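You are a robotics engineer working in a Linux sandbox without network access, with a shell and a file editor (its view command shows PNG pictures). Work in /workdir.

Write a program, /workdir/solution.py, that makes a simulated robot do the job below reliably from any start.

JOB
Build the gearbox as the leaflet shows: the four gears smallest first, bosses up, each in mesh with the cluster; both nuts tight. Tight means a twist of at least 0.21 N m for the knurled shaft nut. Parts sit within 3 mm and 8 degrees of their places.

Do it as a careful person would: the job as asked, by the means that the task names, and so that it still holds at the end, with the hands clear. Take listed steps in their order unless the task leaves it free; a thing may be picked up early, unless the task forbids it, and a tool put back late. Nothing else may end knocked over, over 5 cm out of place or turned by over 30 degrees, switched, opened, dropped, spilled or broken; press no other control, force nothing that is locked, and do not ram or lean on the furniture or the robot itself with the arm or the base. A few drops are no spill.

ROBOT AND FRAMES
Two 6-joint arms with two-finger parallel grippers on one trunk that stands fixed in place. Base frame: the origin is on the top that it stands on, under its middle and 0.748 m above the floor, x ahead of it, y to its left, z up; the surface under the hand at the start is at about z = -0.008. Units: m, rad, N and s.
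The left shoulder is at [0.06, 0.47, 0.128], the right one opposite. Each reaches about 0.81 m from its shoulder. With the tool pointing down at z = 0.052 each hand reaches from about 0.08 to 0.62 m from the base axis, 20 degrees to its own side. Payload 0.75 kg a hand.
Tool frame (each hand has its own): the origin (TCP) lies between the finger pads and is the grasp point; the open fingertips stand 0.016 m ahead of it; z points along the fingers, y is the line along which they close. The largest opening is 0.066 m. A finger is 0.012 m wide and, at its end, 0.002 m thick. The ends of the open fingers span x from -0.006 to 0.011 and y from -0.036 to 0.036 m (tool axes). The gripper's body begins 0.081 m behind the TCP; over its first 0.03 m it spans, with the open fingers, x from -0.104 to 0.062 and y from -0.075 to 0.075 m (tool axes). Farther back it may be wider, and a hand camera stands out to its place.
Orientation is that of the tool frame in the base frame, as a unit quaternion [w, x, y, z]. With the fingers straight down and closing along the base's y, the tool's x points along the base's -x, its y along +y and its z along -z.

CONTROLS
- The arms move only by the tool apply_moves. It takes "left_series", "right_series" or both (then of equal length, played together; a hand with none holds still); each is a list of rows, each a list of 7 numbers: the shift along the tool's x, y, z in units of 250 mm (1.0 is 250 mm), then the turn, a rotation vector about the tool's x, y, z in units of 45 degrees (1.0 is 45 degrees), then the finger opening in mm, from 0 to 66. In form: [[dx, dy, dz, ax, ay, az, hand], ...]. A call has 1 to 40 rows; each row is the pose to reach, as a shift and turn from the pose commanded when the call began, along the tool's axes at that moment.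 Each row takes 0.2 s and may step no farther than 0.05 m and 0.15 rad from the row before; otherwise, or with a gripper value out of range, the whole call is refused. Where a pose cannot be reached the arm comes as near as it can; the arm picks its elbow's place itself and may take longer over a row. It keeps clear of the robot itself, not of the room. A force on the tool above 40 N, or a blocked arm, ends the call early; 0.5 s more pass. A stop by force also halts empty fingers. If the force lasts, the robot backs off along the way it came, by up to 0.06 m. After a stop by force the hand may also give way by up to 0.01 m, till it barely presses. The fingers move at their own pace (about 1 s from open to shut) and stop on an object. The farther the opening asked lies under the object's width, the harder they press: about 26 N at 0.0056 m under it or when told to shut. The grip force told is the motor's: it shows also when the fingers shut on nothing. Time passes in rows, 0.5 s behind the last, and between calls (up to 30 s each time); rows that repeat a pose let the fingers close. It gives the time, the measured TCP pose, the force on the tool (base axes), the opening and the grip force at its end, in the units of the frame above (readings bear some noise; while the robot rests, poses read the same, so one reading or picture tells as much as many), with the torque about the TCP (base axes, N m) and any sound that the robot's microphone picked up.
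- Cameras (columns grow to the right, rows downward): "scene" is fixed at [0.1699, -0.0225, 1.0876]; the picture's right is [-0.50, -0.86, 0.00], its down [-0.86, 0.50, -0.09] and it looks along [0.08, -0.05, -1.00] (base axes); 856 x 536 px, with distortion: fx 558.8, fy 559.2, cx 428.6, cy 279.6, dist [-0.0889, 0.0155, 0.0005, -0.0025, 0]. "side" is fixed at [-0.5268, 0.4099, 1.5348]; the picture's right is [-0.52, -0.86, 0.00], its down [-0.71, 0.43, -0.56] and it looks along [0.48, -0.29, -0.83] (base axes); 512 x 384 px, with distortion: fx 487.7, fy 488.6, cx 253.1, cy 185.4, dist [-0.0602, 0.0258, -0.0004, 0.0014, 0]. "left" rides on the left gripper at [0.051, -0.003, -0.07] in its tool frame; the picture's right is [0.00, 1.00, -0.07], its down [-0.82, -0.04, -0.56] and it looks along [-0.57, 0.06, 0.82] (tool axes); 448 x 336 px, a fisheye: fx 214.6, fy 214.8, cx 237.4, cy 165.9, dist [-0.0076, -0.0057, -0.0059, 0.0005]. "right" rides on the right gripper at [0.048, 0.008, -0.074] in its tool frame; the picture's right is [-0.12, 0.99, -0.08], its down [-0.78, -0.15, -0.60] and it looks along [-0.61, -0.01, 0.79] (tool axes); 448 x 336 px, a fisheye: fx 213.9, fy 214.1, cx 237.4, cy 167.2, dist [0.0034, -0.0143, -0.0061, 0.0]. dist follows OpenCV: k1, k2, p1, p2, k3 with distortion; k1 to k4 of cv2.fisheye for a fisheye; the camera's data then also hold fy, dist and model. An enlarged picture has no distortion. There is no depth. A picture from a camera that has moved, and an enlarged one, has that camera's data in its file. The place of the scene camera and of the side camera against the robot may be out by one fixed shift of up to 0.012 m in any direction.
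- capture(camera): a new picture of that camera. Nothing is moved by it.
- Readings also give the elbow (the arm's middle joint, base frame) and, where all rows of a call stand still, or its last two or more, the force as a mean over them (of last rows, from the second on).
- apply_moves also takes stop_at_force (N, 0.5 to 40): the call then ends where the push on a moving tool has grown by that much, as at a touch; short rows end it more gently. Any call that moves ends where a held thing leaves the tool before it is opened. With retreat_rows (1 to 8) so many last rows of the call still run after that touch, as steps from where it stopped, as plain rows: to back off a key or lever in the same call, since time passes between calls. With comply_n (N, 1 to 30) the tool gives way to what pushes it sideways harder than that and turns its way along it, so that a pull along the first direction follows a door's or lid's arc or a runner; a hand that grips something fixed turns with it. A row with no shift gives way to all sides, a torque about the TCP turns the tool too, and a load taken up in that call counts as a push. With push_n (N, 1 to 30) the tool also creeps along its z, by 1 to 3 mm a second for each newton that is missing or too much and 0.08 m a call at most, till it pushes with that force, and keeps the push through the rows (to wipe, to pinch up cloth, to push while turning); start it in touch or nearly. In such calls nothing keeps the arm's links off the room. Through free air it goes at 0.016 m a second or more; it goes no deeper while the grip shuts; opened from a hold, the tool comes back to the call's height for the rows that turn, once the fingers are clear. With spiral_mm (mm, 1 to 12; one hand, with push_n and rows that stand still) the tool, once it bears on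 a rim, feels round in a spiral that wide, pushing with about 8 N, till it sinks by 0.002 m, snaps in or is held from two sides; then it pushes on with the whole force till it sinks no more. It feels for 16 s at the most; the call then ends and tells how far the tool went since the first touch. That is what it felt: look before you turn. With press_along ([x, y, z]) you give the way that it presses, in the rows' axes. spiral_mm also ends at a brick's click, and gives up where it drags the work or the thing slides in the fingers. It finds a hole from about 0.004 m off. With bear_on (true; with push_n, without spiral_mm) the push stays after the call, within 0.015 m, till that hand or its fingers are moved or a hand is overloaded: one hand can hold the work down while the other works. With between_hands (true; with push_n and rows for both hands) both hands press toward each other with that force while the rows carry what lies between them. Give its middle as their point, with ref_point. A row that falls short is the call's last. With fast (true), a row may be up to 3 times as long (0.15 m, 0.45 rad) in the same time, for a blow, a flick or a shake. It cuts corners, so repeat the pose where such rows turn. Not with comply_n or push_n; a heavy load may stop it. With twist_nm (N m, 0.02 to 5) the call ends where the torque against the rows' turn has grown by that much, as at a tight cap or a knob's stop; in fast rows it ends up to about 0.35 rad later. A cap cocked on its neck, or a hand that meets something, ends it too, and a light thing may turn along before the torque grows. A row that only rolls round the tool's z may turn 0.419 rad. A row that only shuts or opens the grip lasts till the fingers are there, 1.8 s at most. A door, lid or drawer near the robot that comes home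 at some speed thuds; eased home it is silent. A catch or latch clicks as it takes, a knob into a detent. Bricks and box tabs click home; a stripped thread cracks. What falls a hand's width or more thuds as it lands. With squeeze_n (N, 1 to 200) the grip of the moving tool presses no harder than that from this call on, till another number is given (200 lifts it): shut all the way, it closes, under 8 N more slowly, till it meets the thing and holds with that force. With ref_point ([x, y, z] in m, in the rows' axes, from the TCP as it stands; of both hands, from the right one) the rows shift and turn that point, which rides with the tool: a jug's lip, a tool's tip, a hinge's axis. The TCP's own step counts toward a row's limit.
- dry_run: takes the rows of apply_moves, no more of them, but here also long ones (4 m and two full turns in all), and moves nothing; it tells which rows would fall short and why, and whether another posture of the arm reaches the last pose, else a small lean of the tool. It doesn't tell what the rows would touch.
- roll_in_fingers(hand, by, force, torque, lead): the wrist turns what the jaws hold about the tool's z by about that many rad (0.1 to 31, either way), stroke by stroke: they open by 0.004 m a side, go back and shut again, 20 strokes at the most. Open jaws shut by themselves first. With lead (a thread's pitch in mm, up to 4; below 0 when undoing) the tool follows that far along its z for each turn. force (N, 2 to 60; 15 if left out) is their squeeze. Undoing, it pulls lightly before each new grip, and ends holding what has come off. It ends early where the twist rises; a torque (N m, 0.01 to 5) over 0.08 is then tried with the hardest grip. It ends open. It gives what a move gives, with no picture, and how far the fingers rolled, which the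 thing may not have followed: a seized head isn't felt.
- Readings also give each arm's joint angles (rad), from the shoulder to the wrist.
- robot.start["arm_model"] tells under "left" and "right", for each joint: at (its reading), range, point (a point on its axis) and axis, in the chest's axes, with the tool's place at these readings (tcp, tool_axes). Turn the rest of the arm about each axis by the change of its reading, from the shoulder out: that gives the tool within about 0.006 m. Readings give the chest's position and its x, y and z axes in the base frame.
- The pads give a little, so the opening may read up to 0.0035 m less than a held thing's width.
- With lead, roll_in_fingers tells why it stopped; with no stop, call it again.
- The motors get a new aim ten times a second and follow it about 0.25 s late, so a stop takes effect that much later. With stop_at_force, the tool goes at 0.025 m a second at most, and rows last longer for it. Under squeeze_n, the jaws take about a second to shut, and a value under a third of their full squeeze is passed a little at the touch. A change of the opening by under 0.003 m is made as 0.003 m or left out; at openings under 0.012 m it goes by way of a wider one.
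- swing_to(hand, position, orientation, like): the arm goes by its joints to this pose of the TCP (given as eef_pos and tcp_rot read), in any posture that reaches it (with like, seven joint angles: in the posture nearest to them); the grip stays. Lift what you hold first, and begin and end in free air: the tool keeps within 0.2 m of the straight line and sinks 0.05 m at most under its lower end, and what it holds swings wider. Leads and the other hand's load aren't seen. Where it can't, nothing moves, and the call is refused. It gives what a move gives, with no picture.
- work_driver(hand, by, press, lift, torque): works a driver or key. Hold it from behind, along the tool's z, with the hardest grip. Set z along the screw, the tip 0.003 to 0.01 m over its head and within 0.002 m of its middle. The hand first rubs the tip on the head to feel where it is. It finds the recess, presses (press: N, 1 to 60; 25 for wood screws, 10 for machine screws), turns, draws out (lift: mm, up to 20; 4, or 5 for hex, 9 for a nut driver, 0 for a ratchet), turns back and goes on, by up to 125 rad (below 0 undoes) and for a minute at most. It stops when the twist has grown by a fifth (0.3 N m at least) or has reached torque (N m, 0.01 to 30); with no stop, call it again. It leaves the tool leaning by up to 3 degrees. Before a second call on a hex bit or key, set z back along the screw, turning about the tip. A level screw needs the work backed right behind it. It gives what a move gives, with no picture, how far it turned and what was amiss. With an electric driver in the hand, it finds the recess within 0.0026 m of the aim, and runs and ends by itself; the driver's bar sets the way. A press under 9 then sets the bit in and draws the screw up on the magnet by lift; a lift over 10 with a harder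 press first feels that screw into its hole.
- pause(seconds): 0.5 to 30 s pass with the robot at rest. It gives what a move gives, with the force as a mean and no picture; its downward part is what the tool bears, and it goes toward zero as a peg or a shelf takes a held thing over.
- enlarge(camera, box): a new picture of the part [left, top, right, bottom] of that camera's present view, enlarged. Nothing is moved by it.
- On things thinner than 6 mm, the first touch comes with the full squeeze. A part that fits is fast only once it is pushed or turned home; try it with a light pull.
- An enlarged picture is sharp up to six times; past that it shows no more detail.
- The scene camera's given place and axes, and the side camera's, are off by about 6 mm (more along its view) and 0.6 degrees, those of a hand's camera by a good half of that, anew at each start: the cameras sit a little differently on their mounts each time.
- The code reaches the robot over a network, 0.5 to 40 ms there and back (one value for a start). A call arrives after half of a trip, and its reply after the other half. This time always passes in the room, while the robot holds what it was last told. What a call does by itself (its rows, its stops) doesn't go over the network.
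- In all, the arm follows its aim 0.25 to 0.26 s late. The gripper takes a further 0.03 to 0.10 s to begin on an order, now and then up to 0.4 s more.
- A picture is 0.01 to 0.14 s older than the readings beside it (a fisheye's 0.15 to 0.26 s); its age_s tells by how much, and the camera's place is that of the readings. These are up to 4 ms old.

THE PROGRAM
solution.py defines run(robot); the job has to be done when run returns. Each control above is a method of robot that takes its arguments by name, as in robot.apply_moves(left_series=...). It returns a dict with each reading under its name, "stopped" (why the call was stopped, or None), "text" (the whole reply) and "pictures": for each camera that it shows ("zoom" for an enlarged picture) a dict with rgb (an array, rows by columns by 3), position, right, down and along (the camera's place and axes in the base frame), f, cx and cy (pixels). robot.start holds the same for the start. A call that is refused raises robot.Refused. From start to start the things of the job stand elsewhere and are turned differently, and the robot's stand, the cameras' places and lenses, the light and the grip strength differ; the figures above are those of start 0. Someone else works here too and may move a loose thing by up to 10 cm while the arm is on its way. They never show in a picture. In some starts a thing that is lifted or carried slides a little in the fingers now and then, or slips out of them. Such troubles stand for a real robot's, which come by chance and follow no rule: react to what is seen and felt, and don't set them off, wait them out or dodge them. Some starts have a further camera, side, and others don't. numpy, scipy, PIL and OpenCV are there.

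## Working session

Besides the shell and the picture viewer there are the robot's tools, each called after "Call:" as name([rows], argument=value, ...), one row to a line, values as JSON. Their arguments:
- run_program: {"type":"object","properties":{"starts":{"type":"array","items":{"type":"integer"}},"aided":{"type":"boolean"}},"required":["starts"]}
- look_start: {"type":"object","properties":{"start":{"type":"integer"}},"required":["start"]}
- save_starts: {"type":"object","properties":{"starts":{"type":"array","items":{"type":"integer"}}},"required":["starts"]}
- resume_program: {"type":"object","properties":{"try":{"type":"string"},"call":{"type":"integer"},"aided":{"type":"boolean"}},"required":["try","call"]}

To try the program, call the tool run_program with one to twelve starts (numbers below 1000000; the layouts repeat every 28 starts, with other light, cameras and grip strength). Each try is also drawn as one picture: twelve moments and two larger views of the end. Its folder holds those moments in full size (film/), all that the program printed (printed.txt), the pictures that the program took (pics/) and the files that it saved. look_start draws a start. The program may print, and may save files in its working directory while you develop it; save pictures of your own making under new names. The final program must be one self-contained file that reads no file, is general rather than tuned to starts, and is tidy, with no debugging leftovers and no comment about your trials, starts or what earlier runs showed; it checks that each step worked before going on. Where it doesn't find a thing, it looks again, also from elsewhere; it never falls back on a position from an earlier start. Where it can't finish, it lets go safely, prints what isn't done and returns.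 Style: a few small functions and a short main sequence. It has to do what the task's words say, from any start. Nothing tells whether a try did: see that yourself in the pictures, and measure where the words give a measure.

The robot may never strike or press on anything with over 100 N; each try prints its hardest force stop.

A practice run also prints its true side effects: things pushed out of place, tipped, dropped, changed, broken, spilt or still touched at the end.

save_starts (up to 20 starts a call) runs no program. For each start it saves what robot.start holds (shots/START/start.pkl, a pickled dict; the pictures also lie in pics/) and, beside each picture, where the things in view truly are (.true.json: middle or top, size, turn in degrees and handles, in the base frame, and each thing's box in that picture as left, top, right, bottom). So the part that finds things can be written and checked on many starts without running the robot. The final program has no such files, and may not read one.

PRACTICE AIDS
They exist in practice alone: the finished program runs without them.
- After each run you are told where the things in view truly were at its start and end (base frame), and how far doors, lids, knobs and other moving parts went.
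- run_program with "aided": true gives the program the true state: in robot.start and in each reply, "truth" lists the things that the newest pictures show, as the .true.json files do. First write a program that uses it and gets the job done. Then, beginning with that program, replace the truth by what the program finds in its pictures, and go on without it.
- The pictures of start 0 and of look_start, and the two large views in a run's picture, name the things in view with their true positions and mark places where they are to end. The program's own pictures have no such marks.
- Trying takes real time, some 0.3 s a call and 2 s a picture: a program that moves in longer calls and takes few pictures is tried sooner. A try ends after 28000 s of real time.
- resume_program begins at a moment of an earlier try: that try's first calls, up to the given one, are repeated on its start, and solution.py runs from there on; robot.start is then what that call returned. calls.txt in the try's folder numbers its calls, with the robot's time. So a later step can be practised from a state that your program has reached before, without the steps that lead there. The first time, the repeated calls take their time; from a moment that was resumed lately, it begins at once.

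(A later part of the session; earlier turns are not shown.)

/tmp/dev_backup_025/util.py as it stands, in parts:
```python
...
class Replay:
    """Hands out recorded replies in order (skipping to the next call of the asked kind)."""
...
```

```bash
cd /workdir/runs && cat 036_start79/log.txt | cut -c1-300; cd ../dev; python - <<'E'
from lib import *
R=Replay('/workdir/runs/036_start79'); print(R.L[20][3]['text'])
E
```

```text
[  3] left [  0.   0. -15.   0.   0.   0.]
[  5] [-1.8 -1.2 14.5] [1222.7, 435.9, 1047.7, -0.1, 1288.7, 2.0]
[  7] [-2.  -1.2 15. ] [1222.6, 434.9, 1047.7, -0.1, 1289.2, 2.0]
[  9] [-1.6 -1.2 15.1] [1222.7, 434.9, 1047.9, -0.1, 1286.9, 2.0]
[ 11] [-1.6 -1.2 16. ] [1222.7, 434.6, 1045.6, -0.1, 1288.7, 2.0]
[ 13] [-1.6 -1.1 15.7] [1222.5, 434.1, 1047.4, -0.2, 1286.7, 2.0]
[ 15] [-2.  -1.3 13.5] [1222.8, 434.2, 1053.9, -0.1, 1283.3, 2.0]
[ 17] [-1.9 -1.2 14.7] [1222.7, 434.4, 1049.6, -0.1, 1286.8, 2.0]
[ 19] [-1.9 -1.2 15.3] [1222.7, 432.8, 1050.9, -0.1, 1285.0, 2.0]
[ 21] [-2.1 -1.1 16.5] [1222.5, 432.4, 1047.5, -0.2, 1288.7, 2.0]
[ 23] [-2.3 -1.3 15.3] [1222.8, 431.9, 1052.0, -0.1, 1285.5, 2.0]
[ 25] [-2.7 -1.3 15.2] [1222.7, 432.2, 1051.2, -0.1, 1288.5, 2.0]
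[ 27] [-2.4 -1.3 15.3] [1222.7, 432.0, 1051.8, -0.1, 1286.3, 2.0]
[ 27] left [  0.  10. -15.   0.   0.   0.]
[ 29] [-2.4  0.2 16.5] [1218.9, 429.3, 1053.0, 3.3, 1283.8, -5.0]
[ 31] [-2.3  0.  16.9] [1219.8, 429.3, 1051.8, 1.9, 1284.7, -3.0]
[ 33] [-2.2 -1.2 17.7] [1221.9, 428.8, 1050.2, 2.0, 1285.4, -2.0]
[ 35] [-3.  -0.8 14.9] [1221.3, 429.1, 1057.8, 1.8, 1282.8, -3.0]
[ 37] [-2.4 -0.2 17.1] [1220.1, 428.9, 1051.8, 2.0, 1284.9, -5.0]
[ 39] [-2.2  0.4 19. ] [1218.6, 428.9, 1045.9, 3.2, 1288.8, -5.0]
[ 41] [-2.3  0.3 18.3] [1218.7, 429.2, 1047.5, 3.2, 1288.3, -5.0]
[ 43] [-2.6  0.3 17.3] [1218.8, 428.6, 1051.6, 3.3, 1285.7, -5.0]
[ 45] [-2.5  0.4 18.1] [1218.6, 428.7, 1048.8, 3.2, 1288.0, -5.0]
[ 47] [-2.   0.3 18.6] [1218.9, 428.9, 1047.5, 2.6, 1286.5, -5.0]
[ 49] [-1.7 -0.3 19.1] [1220.3, 428.7, 1046.5, 2.1, 1285.6, -5.0]
[ 51] [-2.5  0.7 16.5] [1218.1, 429.1, 1053.3, 3.0, 1284.3, -7.0]
[ 51] left [ 0.  0. -2.  0.  0.  0.]
[ 53] [-2.3  0.3 16.5] [1218.7, 428.9, 1053.8, 3.2, 1282.8, -5.0]
[ 55] [-2.5  0.1 16.1] [1219.6, 429.1, 1054.5, 1.9, 1283.4, -3.0]
[ 57] [-2.5  0.1 16.1] [1219.6, 429.1, 1054.5, 1.9, 1283.4, -3.0]
[ 59] [-2.8  0.1 16. ] [1219.6, 429.4, 1053.9, 1.9, 1285.7, -3.0]
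[ 61] [-2.8 -0.4 16. ] [1220.3, 429.2, 1054.2, 2.1, 1285.1, -3.0]
[ 63] [-3.  -0.5 16. ] [1220.8, 428.9, 1054.5, 1.6, 1285.5, -3.0]
[ 65] [-3.  -0.5 16. ] [1220.8, 428.9, 1054.5, 1.6, 1285.5, -3.0]
[ 67] [-3.  -0.5 16. ] [1220.8, 428.9, 1054.5, 1.6, 1285.5, -3.0]
[ 69] [-3.  -0.5 16. ] [1220.8, 428.9, 1054.5, 1.6, 1285.5, -3.0]
[ 71] [-3.  -0.5 16. ] [1220.8, 428.9, 1054.5, 1.6, 1285.5, -3.0]
[ 73] [-3.  -0.5 16. ] [1220.8, 428.9, 1054.5, 1.6, 1285.5, -3.0]
[ 75] [-2.9 -0.7 16. ] [1221.2, 429.0, 1054.5, 1.7, 1285.5, -2.0]
[ 78] right [  0.   0. -15.   0.   0.   0.]
[ 80] [0.9 0.  0.7] [1056.9, 227.4, 1364.2, -4.6, 1546.2, -5.0]
[ 82] [ 0.4 -0.1 -0.3] [1056.6, 227.5, 1367.4, -4.7, 1545.3, -5.0]
[ 84] [0.8 0.1 0.2] [1057.3, 228.1, 1364.9, -5.3, 1546.4, -2.0]
[ 86] [ 0.8  0.4 -0.2] [1058.0, 228.1, 1366.2, -5.0, 1544.9, -2.0]
[ 88] [0.6 0.4 0.1] [1058.0, 228.0, 1365.4, -5.0, 1546.8, -2.0]
[ 90] [1.1 0.4 1.3] [1057.9, 228.9, 1360.1, -5.1, 1550.1, -2.0]
[ 92] [ 0.5  0.4 -0.7] [1057.9, 228.8, 1366.9, -5.0, 1546.0, -2.0]
[ 94] [ 0.2  0.4 -0.4] [1057.9, 228.5, 1366.2, -5.1, 1547.7, -2.0]
[ 96] [1.4 0.3 1.5] [1057.8, 230.5, 1357.1, -5.1, 1552.0, -2.0]
[ 98] [1.5 0.6 0.5] [1058.3, 232.4, 1357.8, -4.8, 1551.6, -2.0]
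[100] [1.7 0.5 0.5] [1058.1, 232.1, 1358.2, -4.9, 1550.1, -2.0]
[102] [ 0.8  0.4 -1.2] [1057.9, 232.7, 1363.0, -5.1, 1549.6, -2.0]
[102] right [  0.  10. -15.   0.   0.   0.]
[104] [ 1.1  1.  -0.2] [1059.2, 232.5, 1359.9, -4.9, 1551.6, 0.0]
[106] [ 0.5  1.3 -1.6] [1060.3, 232.5, 1364.6, -5.3, 1549.4, 2.0]
[108] [ 0.7  1.1 -1.3] [1059.4, 233.2, 1362.6, -4.8, 1551.0, 0.0]
[110] [2.2 1.  1.2] [1059.3, 233.7, 1353.6, -4.9, 1552.9, -0.0]
[112] [ 0.8  0.9 -2.4] [1059.1, 233.5, 1365.8, -5.0, 1547.3, 0.0]
[114] [ 0.9  1.6 -1.3] [1060.7, 234.4, 1360.9, -5.1, 1551.8, 2.0]
[116] [ 1.3  2.2 -0.7] [1062.0, 234.0, 1359.4, -4.5, 1551.6, 2.0]
[118] [1.9 0.9 0.5] [1059.0, 233.8, 1355.8, -5.0, 1552.0, 0.0]
[120] [ 1.2  2.1 -1.6] [1061.7, 234.3, 1362.1, -4.7, 1549.1, 2.0]
[122] [1.5 2.4 0.2] [1062.6, 233.6, 1357.1, -5.2, 1552.5, 3.0]
[124] [1.9 1.2 1.1] [1059.6, 233.4, 1354.3, -4.7, 1553.6, 2.0]
[126] [ 1.1  1.2 -1.1] [1059.6, 234.4, 1360.2, -4.7, 1552.0, -0.0]
[126] right [ 0.  0. -2.  0.  0.  0.]
[128] [ 1.2  1.1 -1.8] [1059.4, 234.1, 1363.0, -4.8, 1548.0, -0.0]
[130] [ 1.2  1.1 -1.8] [1059.4, 234.1, 1363.0, -4.8, 1548.0, -0.0]
[132] [ 1.1  1.1 -1.8] [1059.4, 233.9, 1363.3, -4.8, 1548.3, -0.0]
[134] [ 1.1  1.1 -1.8] [1059.4, 233.9, 1363.3, -4.8, 1548.3, -0.0]
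[136] [ 1.1  1.1 -1.8] [1059.4, 233.9, 1363.3, -4.8, 1548.3, -0.0]
[138] [ 0.4  1.  -3.1] [1059.3, 233.9, 1367.6, -4.9, 1547.7, -0.0]
[140] [-0.1  1.  -3.1] [1059.2, 233.9, 1367.7, -4.9, 1549.8, -0.0]
[142] [-0.   0.9 -3. ] [1059.1, 233.8, 1367.5, -5.0, 1549.7, 0.0]
[144] [-0.3  0.9 -2.9] [1059.1, 233.8, 1367.0, -5.0, 1551.3, 0.0]
[146] [-0.2  0.8 -2.9] [1058.9, 233.9, 1366.9, -5.1, 1551.2, 0.0]
[148] [ 0.1  0.8 -2.9] [1058.8, 233.8, 1367.0, -5.1, 1549.3, 0.0]
[150] [ 0.1  0.8 -3. ] [1058.8, 234.0, 1367.1, -5.1, 1549.3, 0.0]
clock: 29.0
left_eef_pos: [0.2464, -0.0437, 0.214]
left_tcp_rot: [0.142, 0.564, 0.807, -0.099]
left_force: [0.1, -0.2, -8.5]
left_ft_torque: [-0.34, -0.05, -0.03]
left_gripper_width: 0.066
left_finger_force: 0.2
left_joint angles: [1.223, 0.433, 0.0, 1.049, 0.0, 1.314, 0.002]
left_elbow: [0.1212, 0.301, 0.375]
right_eef_pos: [0.1224, -0.7399, 0.3171]
right_tcp_rot: [-0.003, 0.609, 0.793, -0.001]
right_force: [-2.0, 11.9, -13.0]
right_ft_torque: [-0.24, -0.12, 0.02]
right_gripper_width: 0.066
right_finger_force: 0.0
right_joint angles: [-1.34, -0.23, 0.0, 1.52, -0.005, 1.855, -0.031]
right_elbow: [0.0581, -0.4601, 0.4339]
left joints allow a turn about the tool's z of: [2.967, -2.967]
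chest position: [0.0, -0.0001, 0.1278]
chest axes: [[1.0, 0.0, 0.0], [0.0, 1.0, 0.0], [0.0, 0.0, 1.0]]
```

```bash
cd /workdir/dev && ls && cat build.sh && wc -l p*.py && cat p1_base.py p2_arm.py
```

```text
L
base_2.pkl
base_28.pkl
build.sh
e1.py
e2.py
e3.py
ed.py
exp1.py
exp10.py
exp11.py
exp12.py
exp2.py
exp3.py
exp4.py
exp5.py
exp6.py
exp7.py
exp8.py
exp9.py
h1.py
h2.py
kin0.py
lib.py
meas.py
meas2.py
meas3.py
mkplate.py
mont.py
o1.txt
o2.txt
old
p1_base.py
p2_arm.py
p3_sight.py
p4_plan.py
p5_job.py
pl
pm.py
pm2.py
pm3.py
pm4.py
pm5.py
pv.py
q1.py
q10.py
q11.py
q12.pkl
q12.py
q13.py
q14.py
q15.py
q16.py
q17.py
q18.py
q19.py
q2.py
q20.py
q21.py
q22.py
q23.py
q24.pkl
q24.py
q25.npy
q25.py
q26.py
q27.py
q28.py
q29.py
q3.py
q4.py
q5.py
q6.py
q7.py
q8.py
q9.py
rec.py
reg0.py
reg_0.pkl
reg_2.pkl
reg_5.pkl
resume.py
seqs.pkl
t1.py
t10.py
t11.py
t12.py
t13.py
t14.py
t15.py
t16.py
t2.py
t3.py
t4.py
t5.py
t6.py
t7.py
t8.py
t9.py
undef.py
util.py
v1
v2
v3
v4
v9.py
views_2.pkl
views_28.pkl
x1.py
#!/bin/bash
# build.sh [final]
cd /workdir/dev
if [ "$1" = final ]; then cat p1_base.py p2_arm.py p3_sight.py p4_plan.py p5_job.py | grep -v '#D$' > ../solution.py
else cat p1_base.py p2_arm.py p3_sight.py p4_plan.py p5_job.py $1 rec.py > ../solution.py; fi
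python -m py_compile ../solution.py && wc -l ../solution.py
  253 p1_base.py
  343 p2_arm.py
  248 p3_sight.py
  314 p4_plan.py
  507 p5_job.py
   21 pm.py
   29 pm2.py
   30 pm3.py
    5 pm4.py
    7 pm5.py
   14 pv.py
 1771 total
"""Builds the gearbox of the leaflet with two soft arms.

The scene camera maps the bench. Each hand camera finds its own place against the wood grain of that map, which
calibrates the arms, and measures every part before it is gripped, in the fingers, and after it is let go.
Poses are 4 x 4 matrices in the base frame; lengths are in metres unless a table says millimetres.
"""
from contextlib import suppress
from copy import copy
from dataclasses import dataclass, replace
from itertools import product

import cv2
import numpy as np
from numpy.linalg import inv, norm
from scipy.spatial.transform import Rotation

MM, DEG = 0.001, np.pi / 180
UP = np.array([0.0, 0.0, 1.0])


class Setback(Exception):
    """A step did not work."""


# ---------------------------------------------------------------- geometry

def frame(position=(0, 0, 0), turn=(0, 0, 0)):
    pose = np.eye(4)
    pose[:3, :3] = cv2.Rodrigues(np.array(turn, float))[0]
    pose[:3, 3] = position
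    return pose


def twist(vector):
    return frame(vector[:3], vector[3:6])


def untwist(pose):
    return np.r_[pose[:3, 3], Rotation.from_matrix(pose[:3, :3]).as_rotvec()]


def from_axes(position, axes):
    return frame(position, Rotation.from_matrix(np.transpose(axes)).as_rotvec())


def apply(pose, points):
    return np.asarray(points) @ pose[:3, :3].T + pose[:3, 3]


def raised(pose, height):
    return frame(UP * height) @ pose


def gap(start, goal):
    """Shift and turn from one pose to another, in base axes."""
    return np.r_[goal[:3, 3] - start[:3, 3], untwist(goal @ inv(start))[3:]]


def heading(vector):
    return np.arctan2(vector[1], vector[0])


def level_way(angle):
    return np.array([np.cos(angle), np.sin(angle), 0])


def wrap(angle, period=2 * np.pi):
    return (angle + period / 2) % period - period / 2


def slopes(function, x, step=1e-6):
    """Value and numerical Jacobian."""
    value = function(x)
    return value, np.stack([(function(x + step * unit) - value) / step for unit in np.eye(len(x))], -1)


def robust_fit(errors, spread, scales, x=None):
    """Minimises errors(x), rows of errors in sigmas, ignoring far-out rows; x is expected within spread of zero."""
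    x = np.zeros(len(spread)) if x is None else x
    prior = np.asarray(spread) ** -2.0
    for scale in scales:
        error, jacobian = slopes(errors, x)
        weight = 1 / (1 + (error ** 2).sum(1) / scale ** 2)
        rows = (jacobian * weight[:, None, None]).reshape(-1, len(x))
        information = rows.T @ rows + np.diag(prior)
        x = x - np.linalg.solve(information, rows.T @ (error * weight[:, None]).ravel() + prior * x)
    return x


# ---------------------------------------------------------------- cameras and the map of the bench

def sample(image, pixels):
    pixels = np.clip(pixels, -1e4, 1e4).astype(np.float32)
    return cv2.remap(image, pixels[..., 0], pixels[..., 1], cv2.INTER_LINEAR, borderMode=cv2.BORDER_REPLICATE)


def blur(image, sigma):
    return cv2.GaussianBlur(image, (0, 0), sigma)


def level_grid(low, high, z, pitch):
    x, y = np.meshgrid(np.arange(low[0], high[0], pitch), np.arange(low[1], high[1], pitch), indexing='ij')
    return np.stack([x, y, np.full_like(x, z)], -1)


class View:
    """A picture with its camera: a fisheye's, or an enlarged one, which has no distortion."""

    def __init__(self, picture):
        self.colour = picture['rgb'].astype(np.float32)
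        self.focal = np.array([picture['f'], picture.get('fy', picture['f'])])
        self.centre = np.array([picture['cx'], picture['cy']])
        self.lens = np.r_[picture['dist'][::-1], 1] if picture.get('model') == 'fisheye' else None
        self.pose = from_axes(picture['position'], [picture[axis] for axis in ('right', 'down', 'along')])

    @property
    def size(self):
        return np.array(self.colour.shape[1::-1])

    def project(self, points):
        local = apply(inv(self.pose), points)
        flat = local[..., :2] / np.maximum(local[..., 2:], 1e-6)
        if self.lens is not None:
            tangent = norm(flat, axis=-1, keepdims=True) + 1e-12
            angle = np.arctan(tangent)
            flat = flat / tangent * angle * np.polyval(self.lens, angle ** 2)
        return flat * self.focal + self.centre

    def margin(self, pixels):
        return np.minimum(pixels, self.size - 1 - pixels).min(-1)

    def flatten(self, grid):
        """Logarithmic colours at a grid of points, and which of the points are in the picture."""
        pixels = self.project(grid)
        colour = sample(self.colour, pixels)
        return np.log(colour + 12), (self.margin(pixels) > 0) & colour.any(-1)


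def stitch(tiles):
    """One view out of three by three enlargements."""
    whole, total = copy(tiles[4]), 0
    whole.centre = whole.centre + whole.size
    for tile in tiles:
        zoom = whole.focal / tile.focal
        weight = np.minimum(tile.margin(np.indices(tile.size).T), 40).astype(np.float32)[..., None]
        placing = np.c_[np.diag(zoom), whole.centre - zoom * tile.centre]
        total = total + cv2.warpAffine(np.dstack([tile.colour * weight, weight]), placing, 3 * whole.size)
    whole.colour = total[..., :3] / np.maximum(total[..., 3:], 1e-6)
    return whole


def grain(grey):
    return np.tanh((blur(grey, 1) - blur(grey, 4)) / 0.05)


def meet_level(origin, rays, z):
    return origin + rays * ((z - origin[2]) / rays[..., 2])[..., None]


@dataclass
class Matches:
    """Patches of the bench: rays in a hand camera, places on the map, and weights across and along the grain."""
    rays: np.ndarray
    places: np.ndarray
    weights: np.ndarray

    def errors(self, camera, remap=lambda places: places):
        places = remap(self.places)
        seen = meet_level(camera[:3, 3], self.rays @ camera[:3, :3].T, places[:, 2])
        return np.einsum('nij,nj->ni', self.weights, (seen - places)[:, :2])

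    def agreeing(self, camera):
        good = norm(self.errors(camera), axis=1) < 3
        return Matches(self.rays[good], self.places[good], self.weights[good])


def match_patch(area, patch):
    """Shift of a patch from the middle of an area, in cells, and its weight; None without a clear match."""
    score = cv2.matchTemplate(area, patch, cv2.TM_CCOEFF_NORMED).astype(float)
    i, j = np.unravel_index(score.argmax(), score.shape)
    if score[i, j] < 0.6 or min(i, j) == 0 or max(i, j) == len(score) - 1:
        return None
    s = score[i - 1:i + 2, j - 1:j + 2]
    skew = (s[0, 2] + s[2, 0] - s[0, 0] - s[2, 2]) / 4
    bend, axes = np.linalg.eigh([[2 * s[1, 1] - s[0, 1] - s[2, 1], skew], [skew, 2 * s[1, 1] - s[1, 0] - s[1, 2]]])
    bend = np.maximum(bend, 1e-4)
    fine = axes @ np.clip(axes.T @ [s[2, 1] - s[0, 1], s[1, 2] - s[1, 0]] / (2 * bend), -1, 1)
    sigma = np.sqrt((1.01 - s[1, 1]) / (30 * bend) + 0.2 ** 2)
    return fine + [i, j] - len(score) // 2, axes.T / sigma[:, None]


class Bench:
    """The bench top as the scene camera shows it, on a map with cells of a millimetre."""
    LOW, HIGH, PATCH = (-0.12, -0.8), (0.72, 0.7), 22

    def __init__(self, robot):
        self.robot, self.z, self.correction = robot, 0.0, np.eye(4)

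    def photograph(self):
        size = np.array(self.robot.start['pictures']['scene']['rgb'].shape[1::-1])
        corners = [size * 5 // 16 * step for step in product(range(3), repeat=2)]
        boxes = [np.r_[corner, corner + size * 3 // 8].tolist() for corner in corners]
        self.view = stitch([View(self.robot.enlarge(camera='scene', box=box)['pictures']['zoom']) for box in boxes])
        self.draw(self.correction)

    def draw(self, correction):
        self.view.pose = self.view.pose @ correction
        self.grid = level_grid(self.LOW, self.HIGH, self.z, MM)
        self.colour, self.seen = self.view.flatten(self.grid)
        grey = self.colour.mean(2)
        self.grain = {cell: grain(blur(grey, 0.5 * cell)[::cell, ::cell]) for cell in (1, 2, 3)}

    def correct(self, correction, z):
        self.correction, self.z = self.correction @ correction, z
        self.draw(correction)

    def remapped(self, places, correction, z):
        """Where places of the map would lie with a corrected scene camera and bench height."""
        better = self.view.pose @ correction
        return meet_level(better[:3, 3], apply(inv(self.view.pose), places) @ better[:3, :3].T, z)

    def match(self, view, cell, reach):
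        n, eye = self.PATCH, view.pose[:3, 3]
        span = 1.8 * (eye[2] - self.z)
        first = np.maximum((eye[:2] - span - self.LOW) / (cell * MM), 0).astype(int)
        window = tuple(slice(i, i + int(2 * span / (cell * MM))) for i in first)
        grid, area = self.grid[::cell, ::cell][window], np.pad(self.grain[cell][window], reach)
        colour, seen = view.flatten(grid)
        picture, usable = grain(colour.mean(2)), seen & self.seen[::cell, ::cell][window]
        found = []
        for i, j in product(*(range(0, size - n, n * 2 // 3) for size in usable.shape)):
            if usable[i:i + n, j:j + n].all():
                hit = match_patch(area[i:i + n + 2 * reach, j:j + n + 2 * reach], picture[i:i + n, j:j + n])
                if hit:
                    middle = (grid[i, j] + grid[i + n - 1, j + n - 1]) / 2
                    found.append((middle, middle + np.r_[hit[0] * cell * MM, 0], hit[1] / (cell * MM)))
        if len(found) < 5:
            return None
        middles, places, weights = map(np.array, zip(*found))
        return Matches(apply(inv(view.pose), middles), places, weights)

    def locate(self, view, rounds):
        """Corrects a hand view's pose against the map. Returns the agreeing patches, or None if too few agree."""
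        guess, spread = view.pose, np.r_[[0.3 * MM] * 3, [0.1 * DEG] * 3] * np.prod(rounds[0])
        for cell, reach in rounds:
            matches = self.match(view, cell, reach)
            if not matches:
                return None
            change = robust_fit(lambda x: matches.errors(guess @ twist(x)), spread,
                                (4 * reach, 2 * reach, reach, 3, 2, 2), untwist(inv(guess) @ view.pose))
            view.pose = guess @ twist(change)
        good = matches.agreeing(view.pose)
        return good if len(good.rays) > max(25, 0.55 * len(matches.rays)) else None


# ---------------------------------------------------------------- the arms

FINGERTIP = 16 * MM
WIDE_OPEN = 66 * MM
WRIST = 0.2
TRAVEL_HEIGHT = 0.185
NEAR_FOOT, NEAR_TRUNK = 0.23, 0.15
TURNING_CIRCLE = 0.19


def pointing_down(position, yaw, tilt=0.0):
    """Tool pose with the camera behind the fingers as seen along yaw; the fingers lean forward by tilt."""
    return frame(position, UP * yaw) @ frame(turn=(0, np.pi - tilt, 0))


def yaw_of(tool):
    return heading(tool[:3, 1]) - np.pi / 2


def hand_points(opening):
    """Corners of the fingers, the rail, its bracket, the camera and the motor, in the tool frame."""
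    fingers = [(x, side * (opening / MM / 2 + y), 16 - 97 * t) for t in np.linspace(0, 1, 7) for side in (-1, 1)
               for x in (-2 - 22 * t, 8 + 35 * t) for y in (0, 2 + 40 * t)]
    rail = product((-35, 0, 35), range(-80, 81, 20), [-81])
    bracket = product((-104, -80, -56), (-25, 0, 25), [-81])
    camera = product((35, 50, 65), (-18, 0, 18), [-60])
    motor = product((-35, 45), (-40, -20, 0, 20, 40), (-105, -130))
    return np.array([*fingers, *rail, *bracket, *camera, *motor]) * MM


def to_trunk(points):
    """How near points come to the trunk, a pole that leans back above its foot."""
    x, y, z = points.T
    return np.hypot(x + 0.4 * np.maximum(0, z - 0.1), y).min() - 35 * MM


def off_the_trunk(pose):
    """The pose, moved ahead as far as the hand needs to pass the trunk."""
    while to_trunk(apply(pose, hand_points(WIDE_OPEN))) < 10 * MM:
        pose = frame((5 * MM, 0, 0)) @ pose
    return pose


class Arm:
    """One arm. Its poses are true ones: the readings, corrected by the calibration."""
    JOINTS = [0, 1, 3, 4, 5, 6]
    FRICTION = np.array([2.6, 4.5, 6.5, 2, 3, 2.3]) * 1e-3
    FRICTION_PER_LEVER, SAG_PER_LEVER = np.array([[0, 32, 0, 0, 0, 0], [0, 50, 16, 0, 0, 0]]) * 1e-3
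    FLAWS = np.r_[[2 * DEG] * 6, [1 * DEG] * 6, [3 * MM] * 3, [0.4 * DEG] * 3]

    def __init__(self, robot, side, bench):
        self.robot, self.side, self.bench = robot, side, bench
        start, model = robot.start, robot.start['arm_model'][side]
        chest = from_axes(start['chest position'], start['chest axes'])
        self.points = apply(chest, model['point'])[self.JOINTS]
        axes = np.array(model['axis'])[self.JOINTS] @ chest[:3, :3].T
        self.axes = axes / norm(axes, axis=1, keepdims=True)
        self.zero, self.limits = np.array(model['at'])[self.JOINTS], np.array(model['range'])[self.JOINTS]
        self.zero_tool = chest @ from_axes(model['tcp'], model['tool_axes'])
        self.shoulder, self.outward = self.points[1], np.sign(self.points[1, 1])
        self.length = norm(self.points[2] - self.shoulder) + norm(self.points[4] - self.points[2])
        self.flaws, self.slack = np.zeros(len(self.FLAWS)), np.zeros(6)
        self.opening, self.hanging, self.parked, self.other = WIDE_OPEN, 0.0, False, None
        self.note(start)
        self.camera = View(start['pictures'][side])
        self.bracket = inv(self.chain(self.joints)[0]) @ self.camera.pose

    def chain(self, joints):
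        """Tool pose and Jacobian."""
        pose, points, axes = np.eye(4), [], []
        for point, axis, angle in zip(self.points, self.axes, joints - self.zero):
            points.append(apply(pose, point))
            axes.append(pose[:3, :3] @ axis)
            pose = pose @ frame(point, axis * angle) @ frame(-point)
        pose = pose @ self.zero_tool
        return pose, np.c_[np.cross(axes, pose[:3, 3] - points), axes].T

    def bent(self, joints, flaws):
        """True joint angles: each is off by a constant and gives under the hand's weight."""
        return joints + flaws[:6] + flaws[6:12] * self.chain(joints)[1][2]

    def camera_at(self, joints, flaws):
        return self.chain(self.bent(joints, flaws))[0] @ self.bracket @ twist(flaws[12:])

    def solve(self, pose, joints):
        for _ in range(6):
            reached, jacobian = self.chain(joints)
            change = np.linalg.solve(jacobian.T @ jacobian + 1e-5 * np.eye(6), jacobian.T @ gap(reached, pose))
            joints = joints + change / max(1, norm(change) / 0.4)
        return joints

    @property
    def pose(self):
        return self.chain(self.bent(self.joints, self.flaws))[0]

    @property
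    def rolled(self):
        """The last joint's angle about the tool's z."""
        return self.joints[5] * np.sign(self.axes[5] @ self.zero_tool[:3, 2])

    @property
    def holding(self):
        return self.opening == 0 and self.width > 4 * MM

    def note(self, reply):
        joints = np.array(reply[f'{self.side}_joint angles'])[self.JOINTS]
        pose, jacobian = self.chain(joints)
        self.joints = joints + np.linalg.pinv(jacobian[:3]) @ (reply[f'{self.side}_eef_pos'] - pose[:3, 3])
        self.width = reply[f'{self.side}_gripper_width']

    def series(self, rows):
        """Shifts and turns from the commanded pose, at the present opening, as the robot takes them."""
        units = [0.25] * 3 + [np.pi / 4] * 3
        return {f'{self.side}_series': [[*(row / units).tolist(), float(self.opening / MM)] for row in rows]}

    def play(self, rows, **options):
        """Returns why the robot stopped or fell short, if it did."""
        reply = self.robot.apply_moves(**self.series(rows), **options)
        self.note(reply)
        if reply['stopped']:
            self.slack = np.divide(*self.sag_and_friction(self.joints))
        if "the robot's body" in reply['text']:
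            away = -15 * MM * self.to_own_body(self.pose) @ self.pose[:3, :3]
            self.note(self.robot.apply_moves(**self.series([np.r_[away, 0, 0, 0]] * 2)))
        return reply['stopped'] or ('a pose is out of reach' if 'out of reach' in reply['text'] else '')

    def sag_and_friction(self, joints):
        lever = -self.chain(joints)[1][2]
        return self.SAG_PER_LEVER * lever, self.FRICTION + self.FRICTION_PER_LEVER * abs(lever)

    def commands(self, path):
        """For the present pose and each true pose of a path: the pose to command, the joint readings and the slack.

        slack is how far each joint's command leads it, in units of what friction holds back; only a touch takes it past 1.
        """
        joints, slack = self.bent(self.joints, self.flaws), self.slack
        offset, steps = self.joints - joints, []
        for pose in [None] + path:
            if pose is not None:
                before, joints = joints, self.solve(pose, joints)
                slack = np.clip(np.clip(slack, -1, 1) + (joints - before) / 0.0025, -1, 1)
            sag, friction = self.sag_and_friction(joints)
            steps.append((self.chain(joints + offset + friction * slack - sag)[0], joints + offset, slack))
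        return map(list, zip(*steps))

    def follow(self, path, touching=False):
        poses, joints, slacks = self.commands(path)
        poses, self.parked = through(poses + poses[-1:], 0.048, 0.14), False
        for first in range(0, len(poses) - 1, 40):
            stopped = self.play([untwist(inv(poses[first]) @ pose) for pose in poses[first + 1:first + 41]])
            if stopped and touching and 'left the tool' not in stopped:
                return
            if stopped:
                raise Setback(stopped)
        missed = (joints[-1] - self.joints) / self.sag_and_friction(self.joints)[1]
        stuck = abs(self.joints - joints[0]) < 0.003
        self.slack = slacks[-1] + missed if touching else np.clip(slacks[-1] + missed * stuck, -1, 1)

    def move(self, *goals, stride=0.015, touching=False):
        self.follow(through([self.pose, *goals], stride)[1:], touching)

    def descend(self, goal, tolerance, point=(0, 0, FINGERTIP)):
        """Comes down to a pose, anew until a point that rides with the tool is about as near to its goal as asked."""
        for attempt in range(8):
            if attempt:
                self.move(raised(goal, 8 * MM))
            self.move(goal, stride=0.01)
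            miss = apply(goal, point) - apply(self.pose, point)
            log('   descend', attempt, miss * 1e3)  #D
            if miss[2] < -np.interp(self.stretch(goal), (0.8, 0.92), (6, 10)) * MM:
                break
            if max(norm(miss[:2]) / tolerance, abs(miss[2]) / (2.5 * MM)) < max(1, attempt / 3):
                return
        raise Setback('the hand does not get there')

    def roll(self, angle, stride=0.4, **options):
        """Turns the last joint alone. Returns why it stopped."""
        angles = np.linspace(0, angle, int(abs(angle) / stride) + 2)[1:]
        return self.play(np.outer(angles, np.eye(6)[5]), **options)

    def stretch(self, pose):
        return norm(apply(pose, (0, 0, -WRIST)) - self.shoulder) / self.length

    def wrist_bend(self, pose):
        way = apply(pose, (0, 0, -WRIST)) - self.shoulder
        slope = np.arcsin(way[2] / norm(way)) - np.arccos(min(1, self.stretch(pose)))
        return np.arccos((level_way(heading(way)) * np.cos(slope) + UP * np.sin(slope)) @ pose[:3, 2])

    def above(self, pose, height):
        """The pose raised; a hand that leans in towards the arm's own foot is drawn back along its fingers."""
        inward = (self.shoulder - pose[:3, 3]) * [1, 1, 0]
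        leaning_in = norm(inward) < NEAR_FOOT and pose[:3, 2] @ inward > 0
        return frame(height * (pose[:3, 2] / pose[2, 2] if leaning_in else UP)) @ pose

    def lifted(self, pose):
        """The pose at a height that clears the work, drawn in or out as far as reach and the leaflet ask."""
        pose = self.above(pose, max(0, self.bench.z + TRAVEL_HEIGHT + self.hanging - pose[2, 3]))
        inward = (self.shoulder - pose[:3, 3]) * [1, 1, 0]
        while norm(inward) > TURNING_CIRCLE and (self.stretch(pose) > 0.96 or self.wrist_bend(pose) > 2.1
                                                 or pose[0, 3] > 0.44):
            pose, inward = frame(inward * 0.01) @ pose, inward * 0.99
        return off_the_trunk(frame(inward * min(0, 1 - TURNING_CIRCLE / norm(inward))) @ pose)

    def route(self, goal):
        """Poses that lead up, across, in front of the shoulder and the trunk, and down to a pose in free air."""
        start, end = self.lifted(self.pose), self.lifted(goal)
        bearings = [heading(pose[:3, 3] - self.shoulder) for pose in (start, end)]
        yaws = [bearing + wrap(yaw_of(pose) - bearing) for pose, bearing in zip((start, end), bearings)]
        across = line(start, end, 0.04, spin=yaws[1] - yaws[0])
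        for pose in across[:-1]:
            beside = pose[1, 3] - self.shoulder[1]
            if abs(beside) < TURNING_CIRCLE:
                pose[0, 3] = max(pose[0, 3], self.shoulder[0] + np.sqrt(TURNING_CIRCLE ** 2 - beside ** 2))
        return [*line(self.pose, start, 0.03), start, *map(off_the_trunk, across), end, *line(end, goal, 0.03)]

    def to_own_body(self, pose):
        """The level direction to the arm's own foot or to the trunk; zero where neither is near."""
        for post, near in ((self.shoulder, NEAR_FOOT), (0, NEAR_TRUNK)):
            way = (post - pose[:3, 3]) * [1, 1, 0]
            if norm(way) < near:
                return way / norm(way)
        return np.zeros(3)

    def clears_itself(self, goal, margin):
        """Whether the hand gets to a pose, and by a margin farther, without meeting the robot's own body."""
        inward = self.to_own_body(goal)
        if not inward.any():
            return True
        (now, *poses), _, _ = self.commands(self.route(frame(margin * (inward - UP / 2)) @ goal))
        rows = [untwist(inv(now) @ poses[index]) for index in np.linspace(0, len(poses) - 1, 12).astype(int)]
        return 'fall short' not in self.robot.dry_run(**self.series(rows))['text']

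    def travel(self, goal):
        self.other.park()
        self.follow(self.route(goal))

    def park(self):
        """Swings out of the other arm's way and out of the scene camera's view of the work."""
        if not self.parked:
            place = self.shoulder + [0.06, 0.27 * self.outward, 0.19]
            self.follow(self.route(pointing_down(place, 75 * DEG * self.outward)))
            self.parked = True

    def grip(self, opening, squeeze=200):
        self.opening = opening
        self.play(np.zeros((2, 6)), squeeze_n=squeeze)

    def view_of(self, picture):
        view = View(picture)
        self.joints = self.solve(view.pose @ inv(self.bracket), self.joints)
        view.pose = self.camera_at(self.joints, self.flaws)
        return view

    def settle(self):
        self.note(self.robot.pause(seconds=0.6))

    def picture(self):
        self.settle()
        return self.view_of(self.robot.capture(camera=self.side)['pictures'][self.side])

    def close_up(self, place, radius):
        """An enlarged picture of what lies within a radius of a place."""
        self.settle()
        self.camera.pose = self.camera_at(self.joints, self.flaws)
        half = self.camera.focal * np.arctan(radius / norm(place - self.camera.pose[:3, 3]))
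        middle = np.clip(self.camera.project(place), half, self.camera.size - half)
        box = np.clip([middle - half, middle + half], 0, self.camera.size).astype(int).ravel().tolist()
        return self.view_of(self.robot.enlarge(camera=self.side, box=box)['pictures']['zoom'])


def line(start, goal, stride, turn=0.11, spin=0.0):
    """Poses along a straight line; spin is a turn about the upright that is to be made that way round."""
    way = np.r_[gap(start, goal)[:3], gap(start, frame(turn=-UP * spin) @ goal)[3:]]
    count = int(max(norm(way[:3]) / stride, (norm(way[3:]) + abs(spin)) / turn)) + 1
    upright = frame(-start[:3, 3]) @ start
    return [frame(start[:3, 3] + way[:3] * t, UP * spin * t) @ frame(turn=way[3:] * t) @ upright
            for t in np.arange(1, count + 1) / count]


def through(corners, stride, turn=0.11):
    return corners[:1] + [pose for start, goal in zip(corners, corners[1:]) for pose in line(start, goal, stride, turn)]


def nearest(arms, place):
    return min(arms, key=lambda arm: norm(arm.shoulder - place))


# ---------------------------------------------------------------- calibration

# x, distance from the middle line, z, turn from the arm's own bearing and tilt (degrees)
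CALIBRATION_POSES = [(0.30, 0.30, 0.22, 0, 0), (0.34, 0.16, 0.21, -60, 0), (0.29, 0.05, 0.21, 0, 22),
                     (0.21, 0.15, 0.21, 70, 0), (0.22, 0.26, 0.19, 0, -18), (0.34, 0.28, 0.19, 75, 20),
                     (0.36, 0.38, 0.20, -70, 15)]
FIRST_FIX = ((3, 18), (3, 8), (2, 4), (1, 3), (1, 2))


def fit_flaws(bench, arms, sightings):
    """Fits the scene camera's pose, the bench's height and both arms' flaws to the hand cameras' sightings."""
    solvers = [np.linalg.pinv(slopes(lambda x: matches.errors(view.pose @ twist(x)).ravel(), np.zeros(6))[1])
               for _, _, view, matches in sightings]
    noise = np.r_[[0.3 * MM] * 3, [0.07 * DEG] * 3]

    def errors(x):
        flaws = dict(zip(arms, np.split(x[7:], len(arms))))
        return np.array([solver @ matches.errors(arm.camera_at(joints, flaws[arm]),
                                                 lambda places: bench.remapped(places, twist(x), bench.z + x[6])).ravel()
                         for (arm, joints, _, matches), solver in zip(sightings, solvers)]) / noise

    spread = np.r_[[8 * MM] * 3, [0.7 * DEG] * 3, 8 * MM, np.tile(Arm.FLAWS, len(arms))]
    x = robust_fit(errors, spread, (1000, 100, 10, 4, 3))
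    misfits = norm(errors(x), axis=1)
    for arm, flaws in zip(arms, np.split(x[7:], len(arms))):
        arm.flaws = flaws
    bench.correct(twist(x), bench.z + x[6])
    log('calibration', misfits, [len(s[3].rays) for s in sightings], bench.z)  #D
    return misfits


def calibrate(bench, arms):
    shots = []
    for arm in arms:
        for x, y, z, turn, tilt in CALIBRATION_POSES:
            place = np.array([x, y * arm.outward, z])
            arm.travel(pointing_down(place, heading(place - arm.shoulder) + turn * DEG * arm.outward, tilt * DEG))
            view = arm.picture()
            shots.append((arm, arm.joints, view))
        arm.park()
    for rounds in (FIRST_FIX, FIRST_FIX[1:], FIRST_FIX[2:], FIRST_FIX[3:]):
        sightings = []
        for arm, joints, view in shots:
            view.pose = arm.camera_at(joints, arm.flaws)
            matches = bench.locate(view, rounds)
            if matches:
                sightings.append((arm, joints, view, matches))
        if len(sightings) < 3:
            raise Setback('the hand cameras do not recognise the bench')
        misfits = fit_flaws(bench, arms, sightings)
    bench.wood = np.concatenate([sighting[3].places for sighting in sightings])
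    for arm in arms:
        if sum(sighting[0] is arm and misfit < 8 for sighting, misfit in zip(sightings, misfits)) < 4:
            raise Setback(f'the {arm.side} arm could not be calibrated')
```

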